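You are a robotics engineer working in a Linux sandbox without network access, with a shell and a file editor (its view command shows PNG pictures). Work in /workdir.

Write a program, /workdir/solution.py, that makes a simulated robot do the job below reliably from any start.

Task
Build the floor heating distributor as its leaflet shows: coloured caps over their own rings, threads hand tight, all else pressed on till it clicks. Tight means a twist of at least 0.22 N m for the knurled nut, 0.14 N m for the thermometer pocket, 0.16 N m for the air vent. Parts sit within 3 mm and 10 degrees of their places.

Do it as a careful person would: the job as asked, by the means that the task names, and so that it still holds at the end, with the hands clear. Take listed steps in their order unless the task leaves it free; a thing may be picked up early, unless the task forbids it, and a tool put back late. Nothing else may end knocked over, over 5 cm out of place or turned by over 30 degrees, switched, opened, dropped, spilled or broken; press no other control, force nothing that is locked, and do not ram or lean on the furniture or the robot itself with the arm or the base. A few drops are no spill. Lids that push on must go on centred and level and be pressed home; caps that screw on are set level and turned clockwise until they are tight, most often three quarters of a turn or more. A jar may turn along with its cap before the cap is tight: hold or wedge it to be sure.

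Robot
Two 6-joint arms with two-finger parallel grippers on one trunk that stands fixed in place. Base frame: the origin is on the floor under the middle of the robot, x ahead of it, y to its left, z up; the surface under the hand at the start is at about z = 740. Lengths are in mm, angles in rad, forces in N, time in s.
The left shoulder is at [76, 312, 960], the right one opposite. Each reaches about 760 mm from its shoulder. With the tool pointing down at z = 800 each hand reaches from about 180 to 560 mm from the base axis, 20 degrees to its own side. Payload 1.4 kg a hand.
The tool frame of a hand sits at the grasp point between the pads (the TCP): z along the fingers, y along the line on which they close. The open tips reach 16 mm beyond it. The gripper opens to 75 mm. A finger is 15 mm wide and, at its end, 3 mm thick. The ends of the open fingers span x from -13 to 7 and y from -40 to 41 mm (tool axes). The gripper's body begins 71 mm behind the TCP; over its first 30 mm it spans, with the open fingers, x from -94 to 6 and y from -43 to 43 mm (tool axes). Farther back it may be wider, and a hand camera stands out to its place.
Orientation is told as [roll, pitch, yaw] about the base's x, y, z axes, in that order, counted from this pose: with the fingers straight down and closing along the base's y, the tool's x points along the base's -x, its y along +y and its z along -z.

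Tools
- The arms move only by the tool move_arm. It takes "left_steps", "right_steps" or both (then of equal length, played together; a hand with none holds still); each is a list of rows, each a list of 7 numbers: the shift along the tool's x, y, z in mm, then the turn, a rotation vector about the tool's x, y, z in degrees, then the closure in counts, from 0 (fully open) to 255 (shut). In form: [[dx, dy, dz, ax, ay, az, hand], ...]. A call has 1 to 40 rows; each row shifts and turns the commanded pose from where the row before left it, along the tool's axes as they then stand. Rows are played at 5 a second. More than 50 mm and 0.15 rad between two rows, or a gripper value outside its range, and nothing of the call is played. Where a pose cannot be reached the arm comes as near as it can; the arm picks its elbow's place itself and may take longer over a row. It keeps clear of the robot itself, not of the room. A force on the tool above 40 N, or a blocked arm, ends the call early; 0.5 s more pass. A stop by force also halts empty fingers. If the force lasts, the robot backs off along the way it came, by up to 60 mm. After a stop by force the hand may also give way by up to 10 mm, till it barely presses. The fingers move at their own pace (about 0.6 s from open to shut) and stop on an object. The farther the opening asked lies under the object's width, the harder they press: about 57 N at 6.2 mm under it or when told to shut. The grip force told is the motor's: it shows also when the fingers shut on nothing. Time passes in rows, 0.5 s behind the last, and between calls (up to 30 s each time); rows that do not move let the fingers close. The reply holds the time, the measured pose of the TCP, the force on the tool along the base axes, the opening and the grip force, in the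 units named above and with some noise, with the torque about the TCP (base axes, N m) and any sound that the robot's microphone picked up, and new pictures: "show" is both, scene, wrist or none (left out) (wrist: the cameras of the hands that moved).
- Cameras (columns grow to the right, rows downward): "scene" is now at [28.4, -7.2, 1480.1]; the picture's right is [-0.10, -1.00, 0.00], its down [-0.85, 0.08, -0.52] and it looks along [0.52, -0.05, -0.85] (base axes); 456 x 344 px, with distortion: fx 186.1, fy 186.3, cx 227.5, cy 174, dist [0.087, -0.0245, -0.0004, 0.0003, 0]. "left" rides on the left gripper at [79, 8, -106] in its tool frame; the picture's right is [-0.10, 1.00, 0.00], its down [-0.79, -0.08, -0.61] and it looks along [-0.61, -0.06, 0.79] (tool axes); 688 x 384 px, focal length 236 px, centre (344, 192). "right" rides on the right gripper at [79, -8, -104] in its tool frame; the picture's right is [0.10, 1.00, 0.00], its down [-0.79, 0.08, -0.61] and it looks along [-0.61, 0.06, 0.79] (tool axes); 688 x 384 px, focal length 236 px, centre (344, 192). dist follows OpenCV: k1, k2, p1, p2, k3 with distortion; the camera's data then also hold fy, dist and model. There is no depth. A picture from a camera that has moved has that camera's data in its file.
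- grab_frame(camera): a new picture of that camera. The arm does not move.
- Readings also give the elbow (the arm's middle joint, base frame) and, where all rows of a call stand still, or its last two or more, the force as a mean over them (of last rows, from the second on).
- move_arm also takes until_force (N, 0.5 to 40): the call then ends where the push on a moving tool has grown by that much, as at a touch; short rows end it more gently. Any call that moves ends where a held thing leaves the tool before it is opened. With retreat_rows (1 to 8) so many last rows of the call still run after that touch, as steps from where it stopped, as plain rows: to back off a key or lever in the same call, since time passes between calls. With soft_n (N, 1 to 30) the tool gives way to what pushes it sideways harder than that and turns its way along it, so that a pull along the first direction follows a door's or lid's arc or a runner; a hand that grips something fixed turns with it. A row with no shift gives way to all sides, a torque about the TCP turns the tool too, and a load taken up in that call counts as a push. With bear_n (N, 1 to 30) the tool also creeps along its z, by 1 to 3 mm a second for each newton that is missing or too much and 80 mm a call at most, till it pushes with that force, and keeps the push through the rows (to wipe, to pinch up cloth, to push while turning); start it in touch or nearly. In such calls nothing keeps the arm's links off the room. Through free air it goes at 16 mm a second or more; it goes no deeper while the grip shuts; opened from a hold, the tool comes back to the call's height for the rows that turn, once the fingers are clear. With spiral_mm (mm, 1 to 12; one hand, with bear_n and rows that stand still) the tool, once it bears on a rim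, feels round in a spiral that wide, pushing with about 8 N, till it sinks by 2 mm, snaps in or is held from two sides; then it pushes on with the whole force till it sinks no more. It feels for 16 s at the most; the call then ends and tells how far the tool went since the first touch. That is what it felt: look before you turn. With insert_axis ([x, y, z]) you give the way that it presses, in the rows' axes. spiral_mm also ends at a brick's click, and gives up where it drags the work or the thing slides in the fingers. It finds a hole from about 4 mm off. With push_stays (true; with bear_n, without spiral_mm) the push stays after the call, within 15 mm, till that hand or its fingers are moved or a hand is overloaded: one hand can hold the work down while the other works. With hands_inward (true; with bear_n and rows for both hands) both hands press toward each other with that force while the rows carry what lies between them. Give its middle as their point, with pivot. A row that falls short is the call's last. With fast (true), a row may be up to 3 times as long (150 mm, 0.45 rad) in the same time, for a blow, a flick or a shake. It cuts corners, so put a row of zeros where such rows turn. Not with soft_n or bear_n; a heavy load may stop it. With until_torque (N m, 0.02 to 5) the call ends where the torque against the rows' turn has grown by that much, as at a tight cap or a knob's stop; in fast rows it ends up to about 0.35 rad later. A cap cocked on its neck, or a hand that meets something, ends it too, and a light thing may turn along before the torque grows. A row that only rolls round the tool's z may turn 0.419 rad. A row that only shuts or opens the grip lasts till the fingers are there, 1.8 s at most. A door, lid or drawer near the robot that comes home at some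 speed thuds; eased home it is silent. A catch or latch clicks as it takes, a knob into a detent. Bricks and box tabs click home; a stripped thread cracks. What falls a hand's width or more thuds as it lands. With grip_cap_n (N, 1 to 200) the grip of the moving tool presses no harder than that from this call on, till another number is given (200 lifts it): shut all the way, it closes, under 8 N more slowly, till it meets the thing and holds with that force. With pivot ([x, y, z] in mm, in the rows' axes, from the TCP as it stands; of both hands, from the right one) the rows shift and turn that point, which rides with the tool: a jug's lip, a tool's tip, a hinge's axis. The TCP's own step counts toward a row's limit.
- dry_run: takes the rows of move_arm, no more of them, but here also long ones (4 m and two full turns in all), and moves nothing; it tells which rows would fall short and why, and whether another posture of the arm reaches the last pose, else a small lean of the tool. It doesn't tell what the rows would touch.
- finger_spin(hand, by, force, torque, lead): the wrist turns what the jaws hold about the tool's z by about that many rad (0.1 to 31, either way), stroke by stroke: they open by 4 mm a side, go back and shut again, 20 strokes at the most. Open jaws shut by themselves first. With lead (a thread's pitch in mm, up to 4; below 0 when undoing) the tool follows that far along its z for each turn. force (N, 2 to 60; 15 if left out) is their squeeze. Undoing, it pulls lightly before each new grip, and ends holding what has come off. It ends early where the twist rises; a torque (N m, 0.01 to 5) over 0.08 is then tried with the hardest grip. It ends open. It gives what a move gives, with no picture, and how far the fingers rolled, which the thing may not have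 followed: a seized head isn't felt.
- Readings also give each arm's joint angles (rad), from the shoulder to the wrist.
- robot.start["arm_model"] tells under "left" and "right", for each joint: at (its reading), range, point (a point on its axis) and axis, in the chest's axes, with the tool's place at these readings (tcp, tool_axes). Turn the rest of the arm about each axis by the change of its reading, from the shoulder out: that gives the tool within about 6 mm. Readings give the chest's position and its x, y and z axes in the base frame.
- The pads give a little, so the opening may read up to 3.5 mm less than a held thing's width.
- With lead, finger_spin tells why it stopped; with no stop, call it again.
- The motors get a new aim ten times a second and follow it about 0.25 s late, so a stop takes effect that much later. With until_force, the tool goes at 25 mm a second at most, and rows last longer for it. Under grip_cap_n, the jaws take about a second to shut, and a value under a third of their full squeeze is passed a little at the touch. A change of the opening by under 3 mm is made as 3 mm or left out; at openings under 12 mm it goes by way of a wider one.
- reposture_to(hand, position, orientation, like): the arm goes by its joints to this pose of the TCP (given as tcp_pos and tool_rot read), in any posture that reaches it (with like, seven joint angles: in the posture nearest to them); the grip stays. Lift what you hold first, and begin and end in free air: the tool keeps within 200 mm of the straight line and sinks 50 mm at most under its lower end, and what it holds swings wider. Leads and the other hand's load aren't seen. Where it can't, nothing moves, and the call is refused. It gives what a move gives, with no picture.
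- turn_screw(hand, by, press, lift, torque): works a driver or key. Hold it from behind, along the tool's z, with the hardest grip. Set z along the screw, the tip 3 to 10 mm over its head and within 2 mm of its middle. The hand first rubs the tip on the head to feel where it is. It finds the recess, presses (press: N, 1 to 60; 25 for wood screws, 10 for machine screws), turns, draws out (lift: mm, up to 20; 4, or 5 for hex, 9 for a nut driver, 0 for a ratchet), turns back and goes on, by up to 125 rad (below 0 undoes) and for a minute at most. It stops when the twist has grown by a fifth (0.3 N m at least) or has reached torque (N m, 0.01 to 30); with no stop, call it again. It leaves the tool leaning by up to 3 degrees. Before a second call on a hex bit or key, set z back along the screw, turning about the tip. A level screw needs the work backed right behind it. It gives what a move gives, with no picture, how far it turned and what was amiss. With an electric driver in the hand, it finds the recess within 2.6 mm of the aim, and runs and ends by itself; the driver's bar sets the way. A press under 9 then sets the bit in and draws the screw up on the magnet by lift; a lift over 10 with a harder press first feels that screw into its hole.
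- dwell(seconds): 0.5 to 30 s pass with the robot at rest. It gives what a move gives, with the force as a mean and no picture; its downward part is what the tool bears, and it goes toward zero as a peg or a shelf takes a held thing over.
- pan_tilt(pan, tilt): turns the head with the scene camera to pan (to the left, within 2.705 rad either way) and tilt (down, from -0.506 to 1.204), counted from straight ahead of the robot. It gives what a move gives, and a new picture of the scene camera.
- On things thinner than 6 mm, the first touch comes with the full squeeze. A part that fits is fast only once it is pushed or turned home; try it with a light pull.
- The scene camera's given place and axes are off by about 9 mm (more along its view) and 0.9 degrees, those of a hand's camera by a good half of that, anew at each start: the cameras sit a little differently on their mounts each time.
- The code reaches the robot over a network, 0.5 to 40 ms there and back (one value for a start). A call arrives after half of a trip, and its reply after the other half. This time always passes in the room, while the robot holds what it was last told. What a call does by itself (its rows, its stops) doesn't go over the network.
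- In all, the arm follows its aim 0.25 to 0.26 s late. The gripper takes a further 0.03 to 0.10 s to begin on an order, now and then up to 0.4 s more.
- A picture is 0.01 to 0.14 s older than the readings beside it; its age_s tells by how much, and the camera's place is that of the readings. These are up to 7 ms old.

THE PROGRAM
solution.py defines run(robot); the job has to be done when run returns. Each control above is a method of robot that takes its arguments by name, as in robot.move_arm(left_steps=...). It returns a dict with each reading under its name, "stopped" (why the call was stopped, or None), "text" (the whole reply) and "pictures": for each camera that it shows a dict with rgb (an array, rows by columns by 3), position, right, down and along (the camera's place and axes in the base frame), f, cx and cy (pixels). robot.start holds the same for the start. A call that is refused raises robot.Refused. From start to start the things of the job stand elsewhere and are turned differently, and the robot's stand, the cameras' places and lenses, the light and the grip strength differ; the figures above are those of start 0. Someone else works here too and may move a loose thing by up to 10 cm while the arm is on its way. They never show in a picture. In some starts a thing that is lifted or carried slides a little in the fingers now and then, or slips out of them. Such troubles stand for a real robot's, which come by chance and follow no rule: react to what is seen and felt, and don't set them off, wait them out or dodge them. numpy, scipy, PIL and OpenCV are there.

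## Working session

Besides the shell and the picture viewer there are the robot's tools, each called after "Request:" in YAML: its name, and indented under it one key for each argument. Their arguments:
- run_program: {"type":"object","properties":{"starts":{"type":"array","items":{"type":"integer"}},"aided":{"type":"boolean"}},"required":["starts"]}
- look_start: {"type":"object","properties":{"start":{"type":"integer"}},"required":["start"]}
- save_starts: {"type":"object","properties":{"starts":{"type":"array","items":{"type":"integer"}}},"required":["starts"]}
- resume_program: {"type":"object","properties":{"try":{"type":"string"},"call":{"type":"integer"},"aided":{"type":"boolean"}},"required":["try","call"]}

Start 0 reads:
time_s: 0.0
left_tcp_pos: [243.2, 480.5, 993.8]
left_tool_rot: [0.007, 0.0, 0.002]
left_contact_force: [-0.4, 0.6, 0.7]
left_ft_torque: [0.03, -0.01, 0.01]
left_gripper_width: 75.0
left_gripper_force: 0.0
left_joint angles: [-0.668, 0.065, 0.0, 1.703, 1.368, 1.578, -0.667]
left_elbow: [89.0, 323.0, 1223.0]
right_tcp_pos: [275.3, -440.9, 992.1]
right_tool_rot: [-0.01, 0.0, -0.003]
right_contact_force: [0.3, 0.5, -0.5]
right_ft_torque: [-0.02, 0.03, -0.03]
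right_gripper_width: 75.0
right_gripper_force: 0.1
right_joint angles: [-0.492, 0.082, 0.0, 1.693, 1.361, 1.581, -0.489]
right_elbow: [96.8, -319.9, 1223.1]
chest position: [-0.0, 0.1, 960.1]
chest axes: [[1.0, 0.0, 0.0], [0.0, 1.0, 0.0], [0.0, 0.0, 1.0]]
head pan, tilt: [-0.096, 1.025]
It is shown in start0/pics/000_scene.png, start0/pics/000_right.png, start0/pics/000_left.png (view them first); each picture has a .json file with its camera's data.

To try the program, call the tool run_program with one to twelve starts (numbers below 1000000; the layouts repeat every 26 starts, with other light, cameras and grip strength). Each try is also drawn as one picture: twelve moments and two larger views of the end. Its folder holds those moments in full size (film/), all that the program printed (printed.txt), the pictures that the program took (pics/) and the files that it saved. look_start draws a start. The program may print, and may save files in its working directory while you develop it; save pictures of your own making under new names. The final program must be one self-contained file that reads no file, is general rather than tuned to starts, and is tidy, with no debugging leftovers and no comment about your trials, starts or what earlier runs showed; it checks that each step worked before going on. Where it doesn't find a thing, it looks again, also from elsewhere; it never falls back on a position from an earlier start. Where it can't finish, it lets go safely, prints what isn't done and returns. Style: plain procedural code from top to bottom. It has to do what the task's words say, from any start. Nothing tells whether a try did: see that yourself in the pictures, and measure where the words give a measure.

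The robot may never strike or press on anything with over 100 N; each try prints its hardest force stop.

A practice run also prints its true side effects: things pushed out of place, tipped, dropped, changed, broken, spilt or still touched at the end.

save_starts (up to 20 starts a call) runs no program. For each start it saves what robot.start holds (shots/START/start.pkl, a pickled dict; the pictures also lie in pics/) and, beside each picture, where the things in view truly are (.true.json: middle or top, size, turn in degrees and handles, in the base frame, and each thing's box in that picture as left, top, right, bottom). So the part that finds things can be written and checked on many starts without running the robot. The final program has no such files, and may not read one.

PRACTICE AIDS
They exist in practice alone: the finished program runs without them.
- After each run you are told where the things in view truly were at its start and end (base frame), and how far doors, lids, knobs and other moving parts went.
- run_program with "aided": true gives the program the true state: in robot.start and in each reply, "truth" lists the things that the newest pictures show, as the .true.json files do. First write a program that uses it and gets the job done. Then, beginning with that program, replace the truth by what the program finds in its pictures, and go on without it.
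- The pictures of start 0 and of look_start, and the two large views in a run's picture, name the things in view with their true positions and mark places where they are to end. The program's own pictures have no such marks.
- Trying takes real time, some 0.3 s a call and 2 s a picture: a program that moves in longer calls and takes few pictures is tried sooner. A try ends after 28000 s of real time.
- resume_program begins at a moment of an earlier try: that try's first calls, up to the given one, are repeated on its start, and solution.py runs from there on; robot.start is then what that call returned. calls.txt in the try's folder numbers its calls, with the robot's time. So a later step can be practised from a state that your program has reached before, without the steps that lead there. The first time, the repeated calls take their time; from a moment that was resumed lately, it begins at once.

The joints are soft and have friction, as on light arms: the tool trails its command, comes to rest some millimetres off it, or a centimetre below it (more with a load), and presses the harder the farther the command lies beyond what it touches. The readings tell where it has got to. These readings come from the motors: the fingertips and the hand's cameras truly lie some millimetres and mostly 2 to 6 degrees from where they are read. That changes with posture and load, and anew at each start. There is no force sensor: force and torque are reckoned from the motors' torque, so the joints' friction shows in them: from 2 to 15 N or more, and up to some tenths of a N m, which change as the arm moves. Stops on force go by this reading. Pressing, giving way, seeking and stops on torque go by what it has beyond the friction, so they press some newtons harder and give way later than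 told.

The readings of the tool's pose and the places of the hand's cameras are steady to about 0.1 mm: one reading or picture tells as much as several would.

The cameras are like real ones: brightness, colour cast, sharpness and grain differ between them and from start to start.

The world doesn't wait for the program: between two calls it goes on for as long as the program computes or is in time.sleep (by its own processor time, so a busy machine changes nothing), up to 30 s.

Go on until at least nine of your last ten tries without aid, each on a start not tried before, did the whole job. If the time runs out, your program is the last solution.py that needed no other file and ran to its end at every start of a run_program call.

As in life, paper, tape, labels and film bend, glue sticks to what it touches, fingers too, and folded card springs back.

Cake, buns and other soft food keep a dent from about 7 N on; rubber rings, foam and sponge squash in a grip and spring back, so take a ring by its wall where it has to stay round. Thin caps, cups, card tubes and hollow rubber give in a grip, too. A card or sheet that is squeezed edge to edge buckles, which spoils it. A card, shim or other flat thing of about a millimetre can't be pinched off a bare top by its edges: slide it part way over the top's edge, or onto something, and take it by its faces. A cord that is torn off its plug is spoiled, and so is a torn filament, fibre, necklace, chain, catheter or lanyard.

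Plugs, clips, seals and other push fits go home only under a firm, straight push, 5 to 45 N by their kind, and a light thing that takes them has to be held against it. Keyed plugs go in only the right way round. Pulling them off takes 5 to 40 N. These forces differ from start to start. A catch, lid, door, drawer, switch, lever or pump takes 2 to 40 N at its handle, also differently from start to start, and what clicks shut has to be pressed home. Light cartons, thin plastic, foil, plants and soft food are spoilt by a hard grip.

```bash
cd /workdir; ls -laR . | head -50; cat start0/pics/*.json; nproc; free -g; python3 -c "import numpy, scipy, cv2, PIL; print(numpy.__version__, scipy.__version__, cv2.__version__, PIL.__version__)"; python3 --version
```

```text
.:
total 16
drwxr-xr-x  4 agent agent 4096 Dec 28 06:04 .
drwxr-xr-x 22 root  root  4096 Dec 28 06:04 ..
drwxr-xr-x  2 agent agent 4096 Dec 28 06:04 pics
drwxr-xr-x  3 agent agent 4096 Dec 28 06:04 start0

./pics:
total 8
drwxr-xr-x 2 agent agent 4096 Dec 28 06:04 .
drwxr-xr-x 4 agent agent 4096 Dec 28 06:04 ..

./start0:
total 12
drwxr-xr-x 3 agent agent 4096 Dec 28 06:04 .
drwxr-xr-x 4 agent agent 4096 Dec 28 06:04 ..
drwxr-xr-x 2 agent agent 4096 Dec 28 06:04 pics

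./start0/pics:
total 1080
drwxr-xr-x 2 agent agent   4096 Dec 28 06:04 .
drwxr-xr-x 3 agent agent   4096 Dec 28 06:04 ..
-rw-r--r-- 1 agent agent    196 Jan  1  1970 000_left.json
-rw-r--r-- 1 agent agent 391966 Jan  1  1970 000_left.png
-rw-r--r-- 1 agent agent    196 Jan  1  1970 000_right.json
-rw-r--r-- 1 agent agent 397334 Jan  1  1970 000_right.png
-rw-r--r-- 1 agent agent    273 Jan  1  1970 000_scene.json
-rw-r--r-- 1 agent agent 290163 Jan  1  1970 000_scene.png
{"position": [164.1, 487.0, 1099.9], "right": [0.094, 0.9956, 0.0077], "down": [0.7878, -0.0792, 0.6108], "along": [0.6087, -0.0514, -0.7916], "f": 235.9, "cx": 344.0, "cy": 192.0, "age_s": 0.101}{"position": [196.0, -446.5, 1096.2], "right": [-0.0951, 0.9954, -0.0113], "down": [0.7873, 0.0822, 0.6111], "along": [0.6092, 0.0492, -0.7915], "f": 235.9, "cx": 344.0, "cy": 192.0, "age_s": 0.1}{"position": [28.4, -7.2, 1480.1], "right": [-0.0964, -0.9953, 0.0], "down": [-0.8506, 0.0824, -0.5193], "along": [0.5169, -0.0501, -0.8546], "f": 186.1, "cx": 227.5, "cy": 174.0, "fy": 186.3, "dist": [0.087, -0.0245, -0.0004, 0.0003, 0], "model": "radial", "age_s": 0.086}2
               total        used        free      shared  buff/cache   available
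Mem:               3           0           3           0           0           3
Swap:              0           0           0
2.3.5 1.16.1 4.12.0 12.3.0
Python 3.13.15
```

View /workdir/start0/pics/000_scene.png

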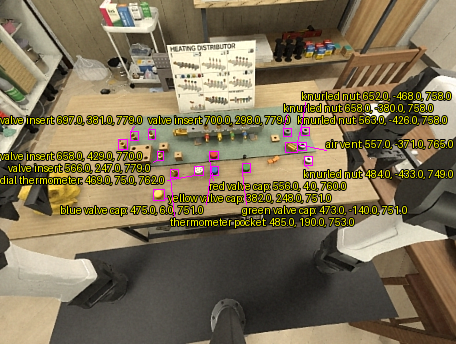

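View /workdir/start0/pics/000_right.png

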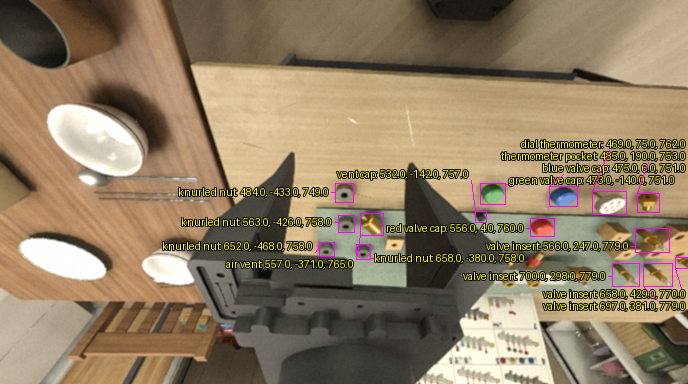

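View /workdir/start0/pics/000_left.png

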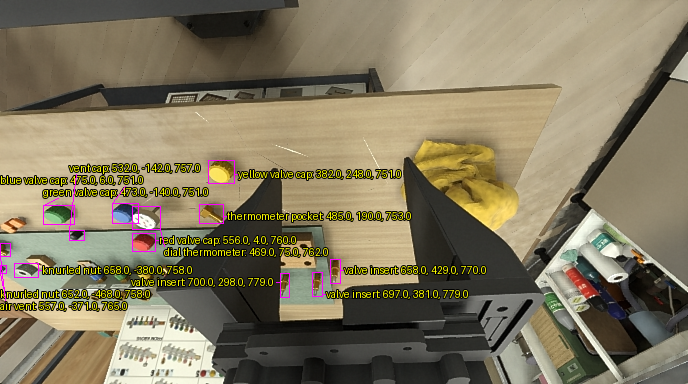

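Request:
save_starts:
  starts: [0,1,2,3,4,5,6,7,8,9,10,11,12]

```text
shots/0: start.pkl, pics/000_scene.true.json, pics/000_right.true.json, pics/000_left.true.json
shots/1: start.pkl, pics/000_scene.true.json, pics/000_right.true.json, pics/000_left.true.json
shots/2: start.pkl, pics/000_scene.true.json, pics/000_right.true.json, pics/000_left.true.json
shots/3: start.pkl, pics/000_scene.true.json, pics/000_right.true.json, pics/000_left.true.json
shots/4: start.pkl, pics/000_scene.true.json, pics/000_right.true.json, pics/000_left.true.json
shots/5: start.pkl, pics/000_scene.true.json, pics/000_right.true.json, pics/000_left.true.json
shots/6: start.pkl, pics/000_scene.true.json, pics/000_right.true.json, pics/000_left.true.json
shots/7: start.pkl, pics/000_scene.true.json, pics/000_right.true.json, pics/000_left.true.json
shots/8: start.pkl, pics/000_scene.true.json, pics/000_right.true.json, pics/000_left.true.json
shots/9: start.pkl, pics/000_scene.true.json, pics/000_right.true.json, pics/000_left.true.json
shots/10: start.pkl, pics/000_scene.true.json, pics/000_right.true.json, pics/000_left.true.json
shots/11: start.pkl, pics/000_scene.true.json, pics/000_right.true.json, pics/000_left.true.json
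shots/12: start.pkl, pics/000_scene.true.json, pics/000_right.true.json, pics/000_left.true.json
```

Request:
look_start:
  start: 1

```text
time_s: 0.0
left_tcp_pos: [322.4, 227.5, 1030.2]
left_tool_rot: [-0.003, -0.002, -0.002]
left_contact_force: [0.3, 0.7, -0.4]
left_ft_torque: [-0.01, 0.0, 0.02]
left_gripper_width: 75.1
left_gripper_force: 0.0
left_joint angles: [0.23, 0.18, 0.0, 1.428, 1.531, 1.567, 0.23]
left_elbow: [126.1, 284.9, 1220.0]
right_tcp_pos: [291.7, -409.5, 990.5]
right_tool_rot: [-0.007, 0.005, -0.002]
right_contact_force: [0.3, -0.8, 0.2]
right_ft_torque: [0.01, 0.02, 0.04]
right_gripper_width: 75.1
right_gripper_force: 0.0
right_joint angles: [-0.374, 0.094, 0.0, 1.684, 1.363, 1.58, -0.372]
right_elbow: [102.1, -316.1, 1223.0]
chest position: [-0.1, -0.1, 960.0]
chest axes: [[1.0, 0.0, 0.0], [0.0, 1.0, 0.0], [0.0, 0.0, 1.0]]
head pan, tilt: [0.037, 0.899]
pictures: runs/002_start1/pics/000_scene.png, runs/002_start1/pics/000_right.png, runs/002_start1/pics/000_left.png
```

```bash
cd /workdir; ls -laR shots/0 runs; cat shots/0/pics/000_scene.true.json; echo; python3 -c "
import pickle, pprint, numpy as np
d=pickle.load(open('shots/0/start.pkl','rb'))
def show(d,ind=0):
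    for k,v in d.items():
        if isinstance(v,dict):
            print(' '*ind+k+':'); show(v,ind+2)
        elif isinstance(v,np.ndarray) and v.size>20: print(' '*ind+k,v.shape,v.dtype)
        else: print(' '*ind+k,repr(v))
show(d)
"
```

```text
runs:
total 12
drwxr-xr-x 3 agent agent 4096 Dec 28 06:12 .
drwxr-xr-x 6 agent agent 4096 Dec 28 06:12 ..
drwxr-xr-x 3 agent agent 4096 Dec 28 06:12 002_start1

runs/002_start1:
total 12
drwxr-xr-x 3 agent agent 4096 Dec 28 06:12 .
drwxr-xr-x 3 agent agent 4096 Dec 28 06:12 ..
drwxr-xr-x 2 agent agent 4096 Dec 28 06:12 pics

runs/002_start1/pics:
total 1060
drwxr-xr-x 2 agent agent   4096 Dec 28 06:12 .
drwxr-xr-x 3 agent agent   4096 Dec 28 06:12 ..
-rw-r--r-- 1 agent agent    195 Jan  1  1970 000_left.json
-rw-r--r-- 1 agent agent 403264 Jan  1  1970 000_left.png
-rw-r--r-- 1 agent agent    198 Jan  1  1970 000_right.json
-rw-r--r-- 1 agent agent 410074 Jan  1  1970 000_right.png
-rw-r--r-- 1 agent agent    271 Jan  1  1970 000_scene.json
-rw-r--r-- 1 agent agent 243800 Jan  1  1970 000_scene.png

shots/0:
total 2028
drwxr-xr-x  3 agent agent    4096 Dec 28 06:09 .
drwxr-xr-x 15 agent agent    4096 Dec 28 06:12 ..
drwxr-xr-x  2 agent agent    4096 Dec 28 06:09 pics
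-rw-r--r--  1 agent agent 2060604 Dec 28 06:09 start.pkl

shots/0/pics:
total 1072
drwxr-xr-x 2 agent agent   4096 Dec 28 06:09 .
drwxr-xr-x 3 agent agent   4096 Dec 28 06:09 ..
-rw-r--r-- 1 agent agent    196 Jan  1  1970 000_left.json
-rw-r--r-- 1 agent agent 385219 Jan  1  1970 000_left.png
-rw-r--r-- 1 agent agent   2674 Jan  1  1970 000_left.true.json
-rw-r--r-- 1 agent agent    196 Jan  1  1970 000_right.json
-rw-r--r-- 1 agent agent 390464 Jan  1  1970 000_right.png
-rw-r--r-- 1 agent agent   2745 Jan  1  1970 000_right.true.json
-rw-r--r-- 1 agent agent    273 Jan  1  1970 000_scene.json
-rw-r--r-- 1 agent agent 279525 Jan  1  1970 000_scene.png
-rw-r--r-- 1 agent agent   2745 Jan  1  1970 000_scene.true.json
{"time_s": 0.0, "things": [{"name": "valve insert", "centre": [700.0, 298.0, 779.0], "size": [23.0, 23.0, 60.0], "yaw": 93.0, "tilt": 0, "foot_top_z": [749.0, 809.0], "box": [148, 129, 155, 139]}, {"name": "valve insert", "centre": [658.0, 429.0, 770.0], "size": [23.0, 23.0, 60.0], "yaw": -64.0, "tilt": 0, "foot_top_z": [740.0, 800.0], "box": [118, 139, 127, 149]}, {"name": "valve insert", "centre": [697.0, 381.0, 779.0], "size": [23.0, 23.0, 60.0], "yaw": 141.0, "tilt": 0, "foot_top_z": [749.0, 809.0], "box": [130, 131, 138, 140]}, {"name": "valve insert", "centre": [566.0, 247.0, 779.0], "size": [23.0, 23.0, 60.0], "yaw": -163.0, "tilt": 0, "foot_top_z": [749.0, 809.0], "box": [157, 151, 163, 160]}, {"name": "knurled nut", "centre": [484.0, -433.0, 749.0], "size": [34.0, 32.0, 18.0], "yaw": -64.0, "tilt": 0, "foot_top_z": [740.0, 758.0], "box": [304, 156, 312, 165]}, {"name": "knurled nut", "centre": [563.0, -426.0, 758.0], "size": [34.0, 32.0, 18.0], "yaw": -11.0, "tilt": 0, "foot_top_z": [749.0, 767.0], "box": [297, 142, 306, 150]}, {"name": "knurled nut",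 "centre": [658.0, -380.0, 758.0], "size": [34.0, 32.0, 18.0], "yaw": 101.0, "tilt": 0, "foot_top_z": [749.0, 767.0], "box": [283, 128, 291, 136]}, {"name": "knurled nut", "centre": [652.0, -468.0, 758.0], "size": [34.0, 32.0, 18.0], "yaw": -50.0, "tilt": 0, "foot_top_z": [749.0, 767.0], "box": [301, 127, 309, 135]}, {"name": "red valve cap", "centre": [556.0, 4.0, 760.0], "size": [36.0, 36.0, 23.0], "yaw": 162.0, "tilt": 0, "foot_top_z": [749.0, 772.0], "box": [209, 151, 218, 159]}, {"name": "yellow valve cap", "centre": [382.0, 248.0, 751.0], "size": [36.0, 36.0, 23.0], "yaw": -124.0, "tilt": 0, "foot_top_z": [740.0, 763.0], "box": [153, 189, 164, 200]}, {"name": "green valve cap", "centre": [473.0, -140.0, 751.0], "size": [36.0, 36.0, 23.0], "yaw": 67.0, "tilt": 0, "foot_top_z": [740.0, 763.0], "box": [242, 163, 250, 172]}, {"name": "blue valve cap", "centre": [475.0, 6.0, 751.0], "size": [36.0, 36.0, 23.0], "yaw": 18.0, "tilt": 0, "foot_top_z": [740.0, 763.0], "box": [210, 166, 218, 175]}, {"name": "thermometer pocket", "centre": [485.0, 190.0, 753.0], "size": [27.0, 26.0, 42.0], "yaw": -51.0, "tilt": 90, "foot_top_z": [740.0, 766.0], "box": [170, 169, 178, 177]}, {"name": "dial thermometer", "centre": [469.0, 75.0, 762.0], "size": [42.0, 42.0, 44.0], "yaw": -163.0, "tilt": 0, "foot_top_z": [740.0, 784.0], "box": [194, 166, 203, 175]}, {"name": "air vent", "centre": [557.0, -371.0, 765.0], "size": [32.0, 32.0, 66.0], "yaw": 41.0, "tilt": 90, "foot_top_z": [749.0, 781.0], "box": [285, 142, 297, 152]}, {"name": "vent cap", "centre": [532.0, -142.0, 757.0], "size": [17.0, 17.0, 16.0], "yaw": 174.0, "tilt": 0, "foot_top_z": [749.0, 765.0]}]}
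stopped None
text 'time_s: 0.0\nleft_tcp_pos: [243.2, 480.5, 993.8]\nleft_tool_rot: [0.007, 0.0, 0.002]\nleft_contact_force: [-0.4, 0.6, 0.7]\nleft_ft_torque: [0.03, -0.01, 0.01]\nleft_gripper_width: 75.0\nleft_gripper_force: 0.0\nleft_joint angles: [-0.668, 0.065, 0.0, 1.703, 1.368, 1.578, -0.667]\nleft_elbow: [89.0, 323.0, 1223.0]\nright_tcp_pos: [275.3, -440.9, 992.1]\nright_tool_rot: [-0.01, 0.0, -0.003]\nright_contact_force: [0.3, 0.5, -0.5]\nright_ft_torque: [-0.02, 0.03, -0.03]\nright_gripper_width: 75.0\nright_gripper_force: 0.1\nright_joint angles: [-0.492, 0.082, 0.0, 1.693, 1.361, 1.581, -0.489]\nright_elbow: [96.8, -319.9, 1223.1]\nchest position: [-0.0, 0.1, 960.1]\nchest axes: [[1.0, 0.0, 0.0], [0.0, 1.0, 0.0], [0.0, 0.0, 1.0]]\nhead pan, tilt: [-0.096, 1.025]'
time_s 0.0
left_tcp_pos [243.2, 480.5, 993.8]
left_tool_rot [0.007, 0.0, 0.002]
left_contact_force [-0.4, 0.6, 0.7]
left_ft_torque [0.03, -0.01, 0.01]
left_gripper_width 75.0
left_gripper_force 0.0
left_joint angles [-0.668, 0.065, 0.0, 1.703, 1.368, 1.578, -0.667]
left_elbow [89.0, 323.0, 1223.0]
right_tcp_pos [275.3, -440.9, 992.1]
right_tool_rot [-0.01, 0.0, -0.003]
right_contact_force [0.3, 0.5, -0.5]
right_ft_torque [-0.02, 0.03, -0.03]
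right_gripper_width 75.0
right_gripper_force 0.1
right_joint angles [-0.492, 0.082, 0.0, 1.693, 1.361, 1.581, -0.489]
right_elbow [96.8, -319.9, 1223.1]
chest position [-0.0, 0.1, 960.1]
chest axes [[1.0, 0.0, 0.0], [0.0, 1.0, 0.0], [0.0, 0.0, 1.0]]
head pan, tilt [-0.096, 1.025]
pictures:
  scene:
    position array([  28.4,   -7.2, 1480.1])
    right array([-0.0964, -0.9953,  0.    ])
    down array([-0.8506,  0.0824, -0.5193])
    along array([ 0.5169, -0.0501, -0.8546])
    f 186.1
    cx 227.5
    cy 174.0
    fy 186.3
    dist array([ 0.087 , -0.0245, -0.0004,  0.0003,  0.    ])
    model 'radial'
    age_s 0.086
    rgb (344, 456, 3) uint8
  right:
    position array([ 196. , -446.5, 1096.2])
    right array([-0.0951,  0.9954, -0.0113])
    down array([0.7873, 0.0822, 0.6111])
    along array([ 0.6092,  0.0492, -0.7915])
    f 235.9
    cx 344.0
    cy 192.0
    age_s 0.1
    rgb (384, 688, 3) uint8
  left:
    position array([ 164.1,  487. , 1099.9])
    right array([0.094 , 0.9956, 0.0077])
    down array([ 0.7878, -0.0792,  0.6108])
    along array([ 0.6087, -0.0514, -0.7916])
    f 235.9
    cx 344.0
    cy 192.0
    age_s 0.101
    rgb (384, 688, 3) uint8
arm_model:
  left:
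    at [-0.66829, 0.06493, 0.00017, 1.70327, 1.36869, 1.5769, -0.66672]
    range [[-2.58309, 3.01942], [-1.53589, 2.05949], [0.0, 0.0], [0.03491, 3.05433], [-1.53589, 1.53589], [0.03491, 3.10669], [-2.05949, 2.05949]]
    point [[60.0, 300.0, -40.9], [75.7, 312.4, 0.0], [75.7, 312.4, 0.0], [89.2, 323.0, 263.4], [286.9, 479.2, 274.2], [318.2, 503.9, 200.4], [287.2, 479.7, 164.9]]
    axis [[0.0, 0.0, -1.0], [-0.6197, 0.7848, 0.0], [0.0, 0.0, 0.0], [-0.6197, 0.7848, 0.0], [-0.6197, 0.7848, 0.0], [0.7848, 0.6197, 0.0048], [0.0001, -0.0078, 1.0]]
    slides [False, False, False, False, False, False, False]
    tcp [243.2, 480.6, 33.9]
    tool_axes [[-1.0, -0.0016, 0.0], [-0.0016, 1.0, 0.0078], [-0.0001, 0.0078, -1.0]]
  right:
    at [-0.49253, 0.08203, 0.0, 1.69245, 1.36136, 1.58057, -0.48834]
    range [[-2.58309, 3.01942], [-1.53589, 2.05949], [0.0, 0.0], [0.03491, 3.05433], [-1.53589, 1.53589], [0.03491, 3.10669], [-2.05949, 2.05949]]
    point [[60.0, -300.0, -40.9], [77.6, -309.4, 0.0], [77.6, -309.4, 0.0], [96.7, -319.7, 263.1], [318.8, -438.9, 272.3], [354.0, -457.8, 198.6], [319.2, -439.5, 163.0]]
    axis [[0.0, 0.0, 1.0], [0.4729, 0.8811, 0.0], [0.0, 0.0, 0.0], [0.4729, 0.8811, 0.0], [0.4729, 0.8811, 0.0], [-0.8811, 0.4729, -0.0058], [0.0005, -0.0113, -0.9999]]
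    slides [False, False, False, False, False, False, False]
    tcp [275.2, -440.8, 32.0]
    tool_axes [[-1.0, 0.0043, -0.0005], [0.0043, 0.9999, -0.0113], [0.0005, -0.0113, -0.9999]]
```

Request:
save_starts:
  starts: [13,14,15,16,17,18,19,20,21,22,23,24,25]

```text
shots/13: start.pkl, pics/000_scene.true.json, pics/000_right.true.json, pics/000_left.true.json
shots/14: start.pkl, pics/000_scene.true.json, pics/000_right.true.json, pics/000_left.true.json
shots/15: start.pkl, pics/000_scene.true.json, pics/000_right.true.json, pics/000_left.true.json
shots/16: start.pkl, pics/000_scene.true.json, pics/000_right.true.json, pics/000_left.true.json
shots/17: start.pkl, pics/000_scene.true.json, pics/000_right.true.json, pics/000_left.true.json
shots/18: start.pkl, pics/000_scene.true.json, pics/000_right.true.json, pics/000_left.true.json
shots/19: start.pkl, pics/000_scene.true.json, pics/000_right.true.json, pics/000_left.true.json
shots/20: start.pkl, pics/000_scene.true.json, pics/000_right.true.json, pics/000_left.true.json
shots/21: start.pkl, pics/000_scene.true.json, pics/000_right.true.json, pics/000_left.true.json
shots/22: start.pkl, pics/000_scene.true.json, pics/000_right.true.json, pics/000_left.true.json
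shots/23: start.pkl, pics/000_scene.true.json, pics/000_right.true.json, pics/000_left.true.json
shots/24: start.pkl, pics/000_scene.true.json, pics/000_right.true.json, pics/000_left.true.json
shots/25: start.pkl, pics/000_scene.true.json, pics/000_right.true.json, pics/000_left.true.json
```

```bash
cd /workdir; mkdir -p v; python3 -c "
from PIL import Image
im=Image.open('shots/0/pics/000_scene.png').crop((100,30,340,210)); im=im.resize((im.width*6,im.height*6),Image.LANCZOS); im.save('v/a.png')
"
```

```text
(no output)
```

View /workdir/v/a.png

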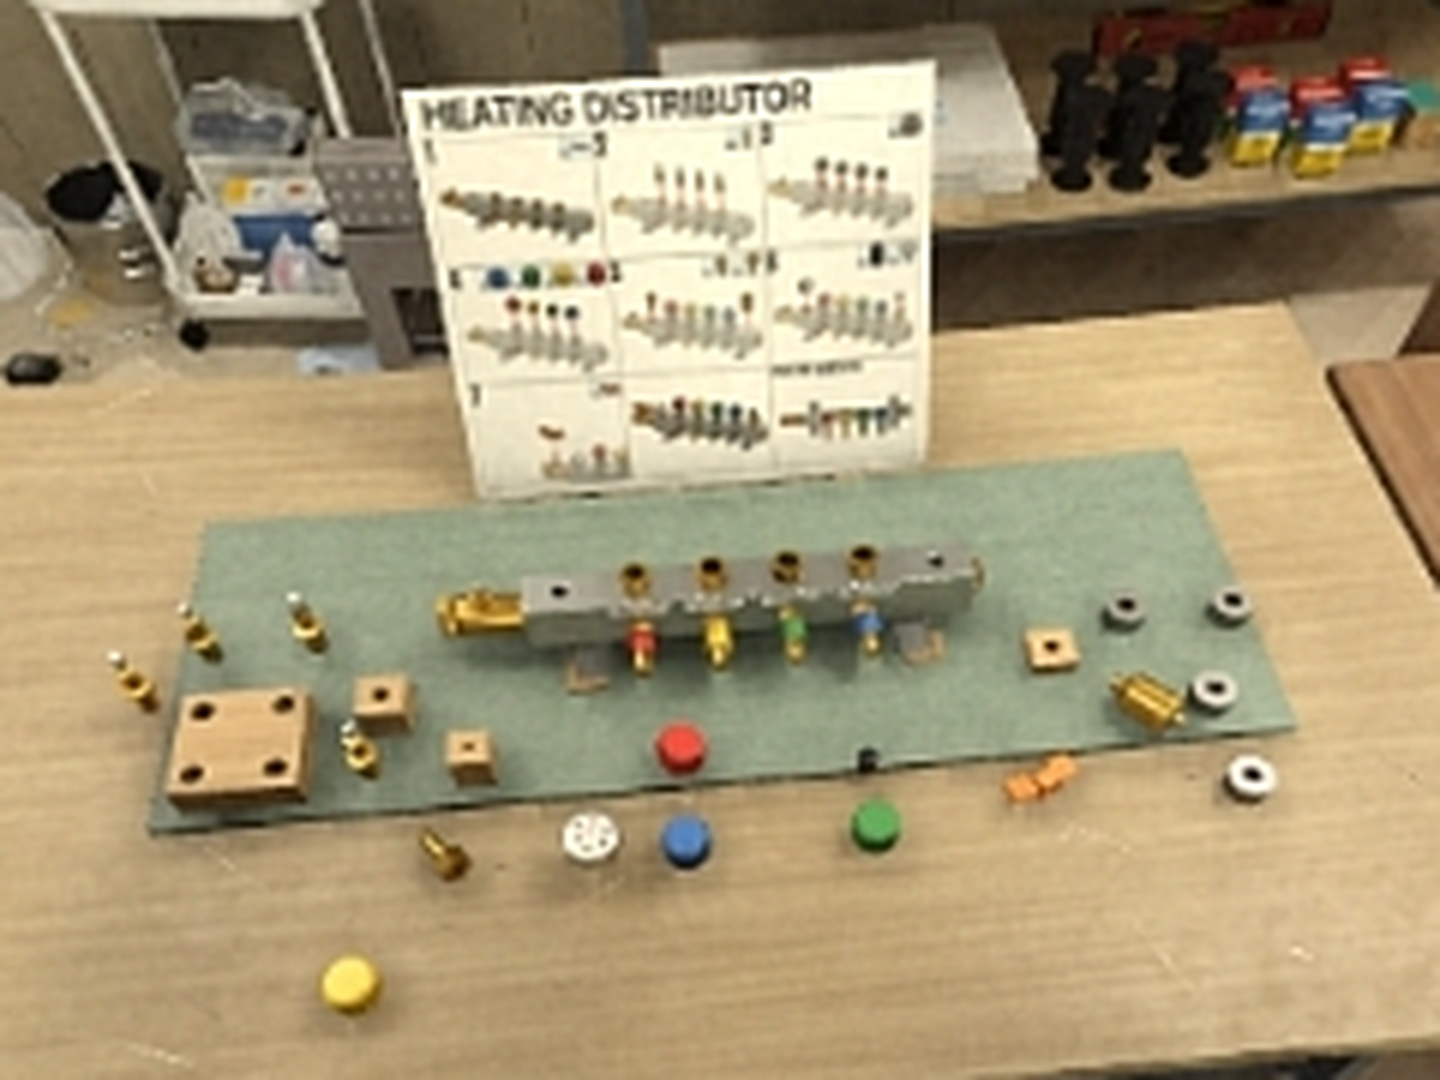

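```bash
cd /workdir; python3 -c "
import json,glob
for s in range(26):
    seen={}
    for c in ['scene','left','right']:
        d=json.load(open(f'shots/{s}/pics/000_{c}.true.json'))
        for t in d['things']:
            seen[(t['name'],tuple(t['centre']))]=t
    print('START',s,len(seen))
    print('   '+'; '.join(f\"{k[0].replace('valve ','').replace('knurled ','').replace('thermometer pocket','pocket').replace('dial thermometer','dial')} {int(k[1][0])},{int(k[1][1])},{int(k[1][2])} t{t['tilt']}\" for k,t in sorted(seen.items())))
"
python3 -c "
from PIL import Image
W=Image.new('RGB',(4*456,3*344))
for i in range(12):
    W.paste(Image.open(f'shots/{i+1}/pics/000_scene.png'),((i%4)*456,(i//4)*344))
W.save('v/a.png')
"
```

```text
START 0 16
   air vent 557,-371,765 t90; blue cap 475,6,751 t0; dial 469,75,762 t0; green cap 473,-140,751 t0; nut 484,-433,749 t0; nut 563,-426,758 t0; nut 652,-468,758 t0; nut 658,-380,758 t0; red cap 556,4,760 t0; pocket 485,190,753 t90; insert 566,247,779 t0; insert 658,429,770 t0; insert 697,381,779 t0; insert 700,298,779 t0; vent cap 532,-142,757 t0; yellow cap 382,248,751 t0
START 1 16
   air vent 575,-260,785 t0; blue cap 450,-21,751 t0; dial 416,316,762 t0; green cap 390,-102,751 t0; nut 306,-339,749 t0; nut 486,-436,756 t30; nut 518,-328,758 t0; nut 577,-318,758 t0; red cap 426,89,751 t0; pocket 606,370,762 t90; insert 446,189,770 t0; insert 455,412,770 t0; insert 510,246,779 t0; insert 516,296,779 t0; vent cap 542,-160,757 t0; yellow cap 673,369,760 t0
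START 2 16
   air vent 609,-223,765 t90; blue cap 440,-4,760 t0; butterfly handle 404,-107,749 t90; dial 361,349,762 t0; green cap 374,-262,751 t0; nut 442,-345,758 t0; nut 457,-285,758 t0; nut 524,-352,758 t0; nut 524,-285,758 t0; red cap 369,31,751 t0; pocket 392,379,751 t76; insert 367,463,752 t81; insert 405,198,770 t0; insert 567,395,779 t0; vent cap 299,-74,748 t0; yellow cap 619,385,760 t0
START 3 16
   air vent 663,-366,765 t90; blue cap 482,-163,751 t0; dial 547,14,771 t180; green cap 520,-391,757 t22; nut 433,-499,749 t0; nut 516,-536,754 t19; nut 580,-525,758 t0; nut 646,-479,758 t0; red cap 435,-12,751 t0; pocket 503,202,751 t75; insert 496,348,770 t0; insert 508,295,770 t0; insert 624,408,770 t0; insert 689,177,779 t0; vent cap 447,-238,748 t0; yellow cap 567,221,760 t0
START 4 16
   air vent 433,-236,756 t90; blue cap 487,128,760 t0; dial 635,542,771 t0; green cap 335,-100,751 t0; nut 348,-279,749 t0; nut 502,-334,758 t0; nut 583,-346,756 t30; nut 604,-248,758 t0; red cap 418,160,751 t0; pocket 491,377,762 t90; insert 400,273,752 t81; insert 481,256,779 t0; insert 517,593,770 t0; insert 623,460,779 t0; vent cap 442,-175,748 t0; yellow cap 326,466,751 t0
START 5 16
   air vent 659,-318,765 t90; blue cap 436,-16,751 t0; dial 626,334,771 t0; green cap 457,-114,751 t0; nut 435,-372,749 t0; nut 537,-355,758 t0; nut 608,-434,758 t0; nut 653,-379,758 t0; red cap 450,83,751 t0; pocket 680,270,762 t90; insert 486,179,770 t0; insert 513,479,770 t0; insert 514,103,770 t0; insert 698,359,779 t0; vent cap 457,-294,748 t0; yellow cap 374,230,751 t0
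START 6 16
   air vent 575,-210,785 t0; blue cap 408,129,751 t0; dial 513,466,771 t11; green cap 330,-222,751 t0; nut 297,-297,749 t0; nut 515,-320,758 t0; nut 577,-274,758 t0; nut 608,-395,757 t32; red cap 525,81,760 t0; pocket 442,412,753 t90; insert 433,317,770 t0; insert 438,195,770 t0; insert 498,355,779 t0; insert 638,458,779 t0; vent cap 410,-49,748 t0; yellow cap 510,165,760 t0
START 7 16
   air vent 575,-310,785 t0; blue cap 510,-103,760 t0; dial 410,334,762 t0; green cap 391,-169,751 t0; nut 372,-382,749 t0; nut 523,-379,758 t0; nut 588,-426,758 t0; nut 598,-488,758 t0; red cap 384,-103,751 t0; pocket 432,406,753 t90; insert 504,419,770 t0; insert 525,119,779 t0; insert 526,274,779 t0; insert 656,323,779 t0; vent cap 509,-210,757 t0; yellow cap 470,269,757 t22
START 8 16
   air vent 625,-310,785 t0; blue cap 500,36,751 t0; dial 460,357,762 t0; green cap 440,-152,751 t0; nut 472,-385,749 t0; nut 562,-378,758 t0; nut 566,-463,758 t0; nut 624,-474,758 t0; red cap 443,-32,751 t0; pocket 525,250,754 t94; insert 463,228,770 t0; insert 473,103,770 t0; insert 476,169,752 t81; insert 701,367,779 t0; vent cap 420,-216,748 t0; yellow cap 422,164,751 t0
START 9 16
   air vent 575,-310,785 t0; blue cap 382,-83,751 t0; dial 655,240,771 t0; green cap 360,-196,751 t0; nut 352,-429,749 t0; nut 415,-390,749 t0; nut 546,-410,758 t0; nut 577,-496,756 t30; red cap 468,-13,757 t20; pocket 516,273,762 t90; insert 423,338,770 t0; insert 454,282,770 t0; insert 494,399,779 t0; insert 584,463,752 t81; vent cap 432,-187,748 t0; yellow cap 371,93,751 t0
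START 10 16
   air vent 661,-346,765 t90; blue cap 501,-90,751 t0; dial 634,218,771 t0; green cap 569,-367,760 t0; nut 465,-475,749 t0; nut 522,-514,755 t26; nut 557,-435,758 t0; nut 651,-498,758 t0; red cap 423,-139,751 t0; pocket 704,287,762 t90; insert 471,42,770 t0; insert 492,106,770 t0; insert 577,210,779 t0; insert 584,412,770 t0; vent cap 467,-205,748 t0; yellow cap 392,166,751 t0
START 11 16
   air vent 392,-349,756 t90; blue cap 347,49,751 t0; dial 441,165,771 t180; green cap 374,-83,751 t0; nut 371,-398,749 t0; nut 483,-366,758 t0; nut 508,-272,758 t0; nut 554,-382,758 t0; red cap 385,129,751 t0; pocket 401,330,751 t75; insert 365,239,770 t0; insert 371,351,770 t0; insert 487,532,770 t0; insert 491,368,779 t0; vent cap 442,-147,757 t0; yellow cap 564,379,760 t0
START 12 16
   air vent 518,-272,765 t90; blue cap 495,120,760 t0; dial 511,317,771 t0; green cap 421,-81,751 t0; nut 443,-292,749 t0; nut 473,-387,754 t20; nut 549,-345,758 t0; nut 581,-266,758 t0; red cap 413,-7,751 t0; pocket 420,277,753 t90; insert 449,340,770 t0; insert 527,215,779 t0; insert 561,556,770 t0; insert 655,449,779 t0; vent cap 449,-154,748 t180; yellow cap 625,334,760 t0
START 13 16
   air vent 590,-443,765 t90; blue cap 468,-19,757 t20; dial 461,241,762 t0; green cap 505,-185,760 t0; nut 411,-438,749 t0; nut 488,-497,755 t22; nut 490,-391,758 t0; nut 574,-385,758 t0; red cap 536,14,760 t0; pocket 526,230,762 t90; insert 431,321,770 t0; insert 446,384,770 t0; insert 457,68,770 t0; insert 509,82,779 t0; vent cap 443,-328,748 t180; yellow cap 650,305,760 t0
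START 14 16
   air vent 506,-351,765 t90; blue cap 481,55,760 t0; dial 446,427,762 t0; green cap 433,-130,751 t0; nut 421,-351,749 t0; nut 541,-424,758 t0; nut 574,-335,758 t0; nut 607,-434,758 t0; red cap 363,-16,751 t0; pocket 624,328,762 t90; insert 427,319,770 t0; insert 589,516,770 t0; insert 616,469,770 t0; insert 639,276,779 t0; vent cap 504,-175,757 t0; yellow cap 368,173,751 t0
START 15 16
   air vent 453,-229,756 t90; blue cap 382,94,751 t0; butterfly handle 425,-74,749 t90; dial 440,399,762 t0; green cap 335,-43,751 t0; nut 425,-346,749 t0; nut 568,-241,758 t0; nut 587,-324,758 t0; nut 608,-120,758 t0; red cap 386,184,751 t0; pocket 668,461,762 t90; insert 418,475,770 t0; insert 420,341,770 t0; insert 528,597,770 t0; vent cap 406,-158,748 t0; yellow cap 535,267,760 t0
START 16 16
   air vent 437,-533,756 t90; blue cap 467,31,760 t0; butterfly handle 410,-306,750 t90; dial 552,302,771 t0; green cap 379,-166,751 t0; nut 297,-376,749 t0; nut 364,-477,749 t0; nut 446,-384,758 t0; nut 532,-496,756 t30; red cap 320,-13,751 t0; pocket 555,233,762 t90; insert 389,319,770 t0; insert 439,403,779 t0; insert 528,441,770 t0; vent cap 308,-323,748 t0; yellow cap 387,143,751 t0
START 17 16
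   air vent 625,-310,785 t0; blue cap 458,-61,751 t0; dial 475,178,762 t0; green cap 430,-214,751 t0; nut 452,-385,749 t0; nut 462,-474,749 t0; nut 558,-459,758 t0; nut 616,-479,758 t0; red cap 571,-14,760 t0; pocket 511,451,753 t90; insert 551,242,779 t0; insert 608,456,770 t0; insert 723,288,779 t0; insert 725,348,779 t0; vent cap 484,-204,748 t0; yellow cap 471,111,751 t0
START 18 16
   air vent 407,-252,756 t90; blue cap 424,122,759 t28; dial 622,436,771 t0; green cap 309,0,751 t0; nut 340,-282,749 t0; nut 457,-235,758 t0; nut 504,-293,758 t0; nut 558,-303,758 t0; red cap 393,32,751 t0; pocket 443,581,753 t90; insert 409,475,770 t0; insert 451,398,779 t0; insert 580,380,779 t0; insert 591,553,779 t0; vent cap 498,-137,757 t0; yellow cap 384,275,751 t0
START 19 16
   air vent 613,-361,765 t90; blue cap 528,-67,760 t0; dial 511,214,771 t0; green cap 467,-228,757 t19; nut 401,-477,749 t0; nut 491,-550,754 t22; nut 574,-502,758 t0; nut 574,-435,758 t0; red cap 435,-133,751 t0; pocket 605,245,762 t90; insert 464,36,770 t0; insert 484,291,780 t3; insert 571,395,770 t0; insert 652,351,779 t0; vent cap 506,-343,757 t0; yellow cap 407,28,751 t0
START 20 16
   air vent 395,-388,756 t90; blue cap 469,-119,760 t0; dial 562,454,762 t0; green cap 394,-188,751 t0; nut 265,-390,749 t0; nut 422,-457,755 t26; nut 457,-385,758 t0; nut 554,-473,758 t0; red cap 335,5,751 t0; pocket 413,68,753 t90; insert 432,422,770 t0; insert 557,394,779 t0; insert 587,352,779 t0; insert 613,281,779 t0; vent cap 437,-289,757 t0; yellow cap 348,93,751 t0
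START 21 16
   air vent 575,-210,785 t0; blue cap 420,3,751 t0; dial 456,159,762 t180; green cap 532,-122,760 t0; nut 342,-344,749 t0; nut 365,-271,749 t0; nut 562,-285,758 t0; nut 597,-400,755 t22; red cap 400,108,751 t0; pocket 524,555,753 t90; insert 412,273,770 t0; insert 459,419,770 t0; insert 478,521,770 t0; insert 604,541,770 t0; vent cap 453,-231,748 t180; yellow cap 466,334,756 t18
START 22 16
   air vent 506,-129,756 t90; blue cap 473,12,751 t0; dial 567,86,771 t0; green cap 560,-145,760 t0; nut 412,-375,749 t0; nut 439,-497,749 t0; nut 554,-398,758 t0; nut 624,-452,758 t0; red cap 447,-50,751 t0; pocket 488,278,753 t90; insert 475,149,770 t0; insert 490,375,770 t0; insert 589,145,779 t0; insert 664,276,779 t0; vent cap 440,-186,748 t0; yellow cap 484,94,751 t0
START 23 16
   air vent 525,-310,785 t0; blue cap 440,-7,760 t0; dial 579,228,771 t0; green cap 331,-147,751 t0; nut 316,-419,749 t0; nut 375,-379,749 t0; nut 524,-398,758 t0; nut 549,-499,755 t23; red cap 442,-91,760 t0; pocket 371,145,753 t90; insert 374,209,770 t0; insert 420,217,770 t0; insert 480,238,779 t0; insert 587,393,779 t0; vent cap 318,-205,748 t0; yellow cap 598,300,760 t0
START 24 16
   air vent 575,-210,785 t0; blue cap 470,-24,757 t22; butterfly handle 440,-254,749 t90; dial 450,379,762 t0; green cap 409,-77,751 t0; nut 399,-386,749 t0; nut 540,-278,758 t0; nut 594,-302,758 t0; nut 602,-362,758 t0; red cap 418,53,751 t0; pocket 655,326,762 t90; insert 424,230,770 t0; insert 504,353,779 t0; insert 594,388,781 t2; vent cap 452,-193,748 t180; yellow cap 532,225,760 t0
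START 25 16
   air vent 575,-260,785 t0; blue cap 527,-40,760 t0; dial 443,343,762 t0; green cap 390,-193,751 t0; nut 374,-432,749 t0; nut 507,-335,758 t0; nut 551,-416,758 t0; nut 598,-349,758 t0; red cap 435,8,751 t0; pocket 442,434,751 t76; insert 418,400,770 t0; insert 535,115,779 t0; insert 626,328,779 t0; insert 651,383,779 t0; vent cap 471,-180,748 t0; yellow cap 410,111,751 t0
```

View /workdir/v/a.png

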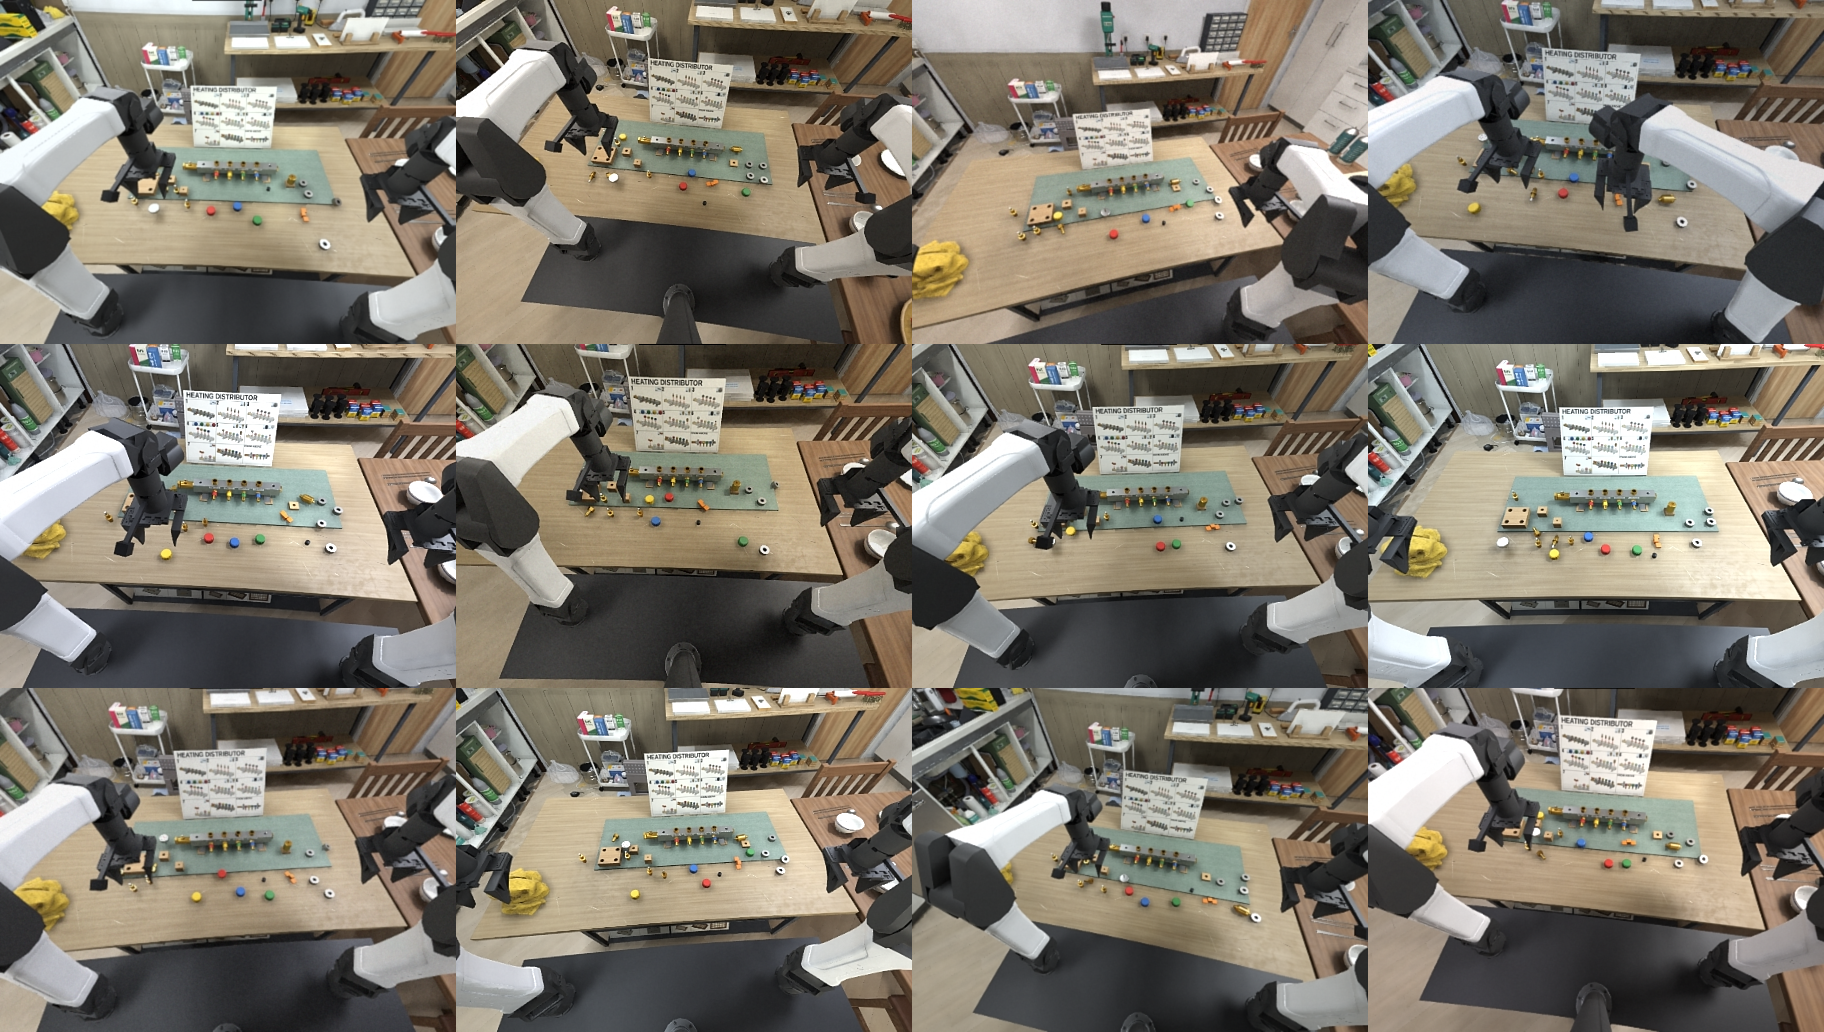

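```bash
cd /workdir; cat > solution.py <<'EOF'
import numpy as np, time, os, sys, pickle
from scipy.spatial.transform import Rotation as Rot
R0=np.diag([-1.,1,-1])
def rot_of(rpy): return Rot.from_euler('xyz',rpy).as_matrix()@R0
def pose(r,h): return np.array(r[h+'_tcp_pos']),rot_of(r[h+'_tool_rot'])
def rows_between(p0,Ra,p1,Rb,g,step=40,ang=0.13):
    rv=Rot.from_matrix(Ra.T@Rb).as_rotvec()
    n=int(max(1,np.ceil(np.linalg.norm(p1-p0)/step),np.ceil(np.linalg.norm(rv)/ang)))
    rows=[];R=Ra
    for i in range(n):
        d=R.T@((p1-p0)/n)
        rows.append([*map(float,d),*map(float,np.degrees(rv/n)),g])
        R=R@Rot.from_rotvec(rv/n).as_matrix()
    return rows
def run(robot):
    print(os.getcwd(), sys.path, os.listdir('.'), os.path.exists('/workdir/shots'), os.cpu_count())
    print(robot.start.keys()); print(robot.start.get('truth'))
    print([m for m in dir(robot) if not m.startswith('_')])
    r=robot.start
    cmd={h:pose(r,h) for h in ('left','right')}
    def go(h,p,rpy,g=0,show='wrist'):
        p=np.array(p,float);R=rot_of(rpy)
        t=time.time()
        rows=rows_between(*cmd[h],p,R,g)
        r=robot.move_arm(**{h+'_steps':rows},show=show)
        cmd[h]=(p,R)
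        print('GO',h,p,rpy,len(rows),'real %.1f'%(time.time()-t)); print(r['text']); print(r.keys())
        return r
    go('right',[550,-100,1000],[0,0,0])
    go('right',[700,-30,950],[0,-0.8,0])
    go('right',[780,0,930],[0,-0.8,0])
    go('right',[650,-100,900],[0,0,0])
    go('right',[680,-60,880],[0,0,0])
    go('right',[680,20,880],[0,0,0])
    go('right',[500,-200,850],[0,0,0])
    go('right',[490,-230,800],[0,0,0])
    go('right',[560,-380,830],[0,0,0])
    go('right',[350,-400,950],[0,0,0])
    go('left',[600,300,900],[0,0,0])
    go('left',[690,330,860],[0,0,0])
    go('left',[680,170,880],[0,0,0])
    go('left',[490,190,810],[0,0,0])
    go('left',[470,70,820],[0,0,0])
    r=robot.pan_tilt(pan=0,tilt=0.8); print(r['text'])
EOF
```

```text
(no output)
```

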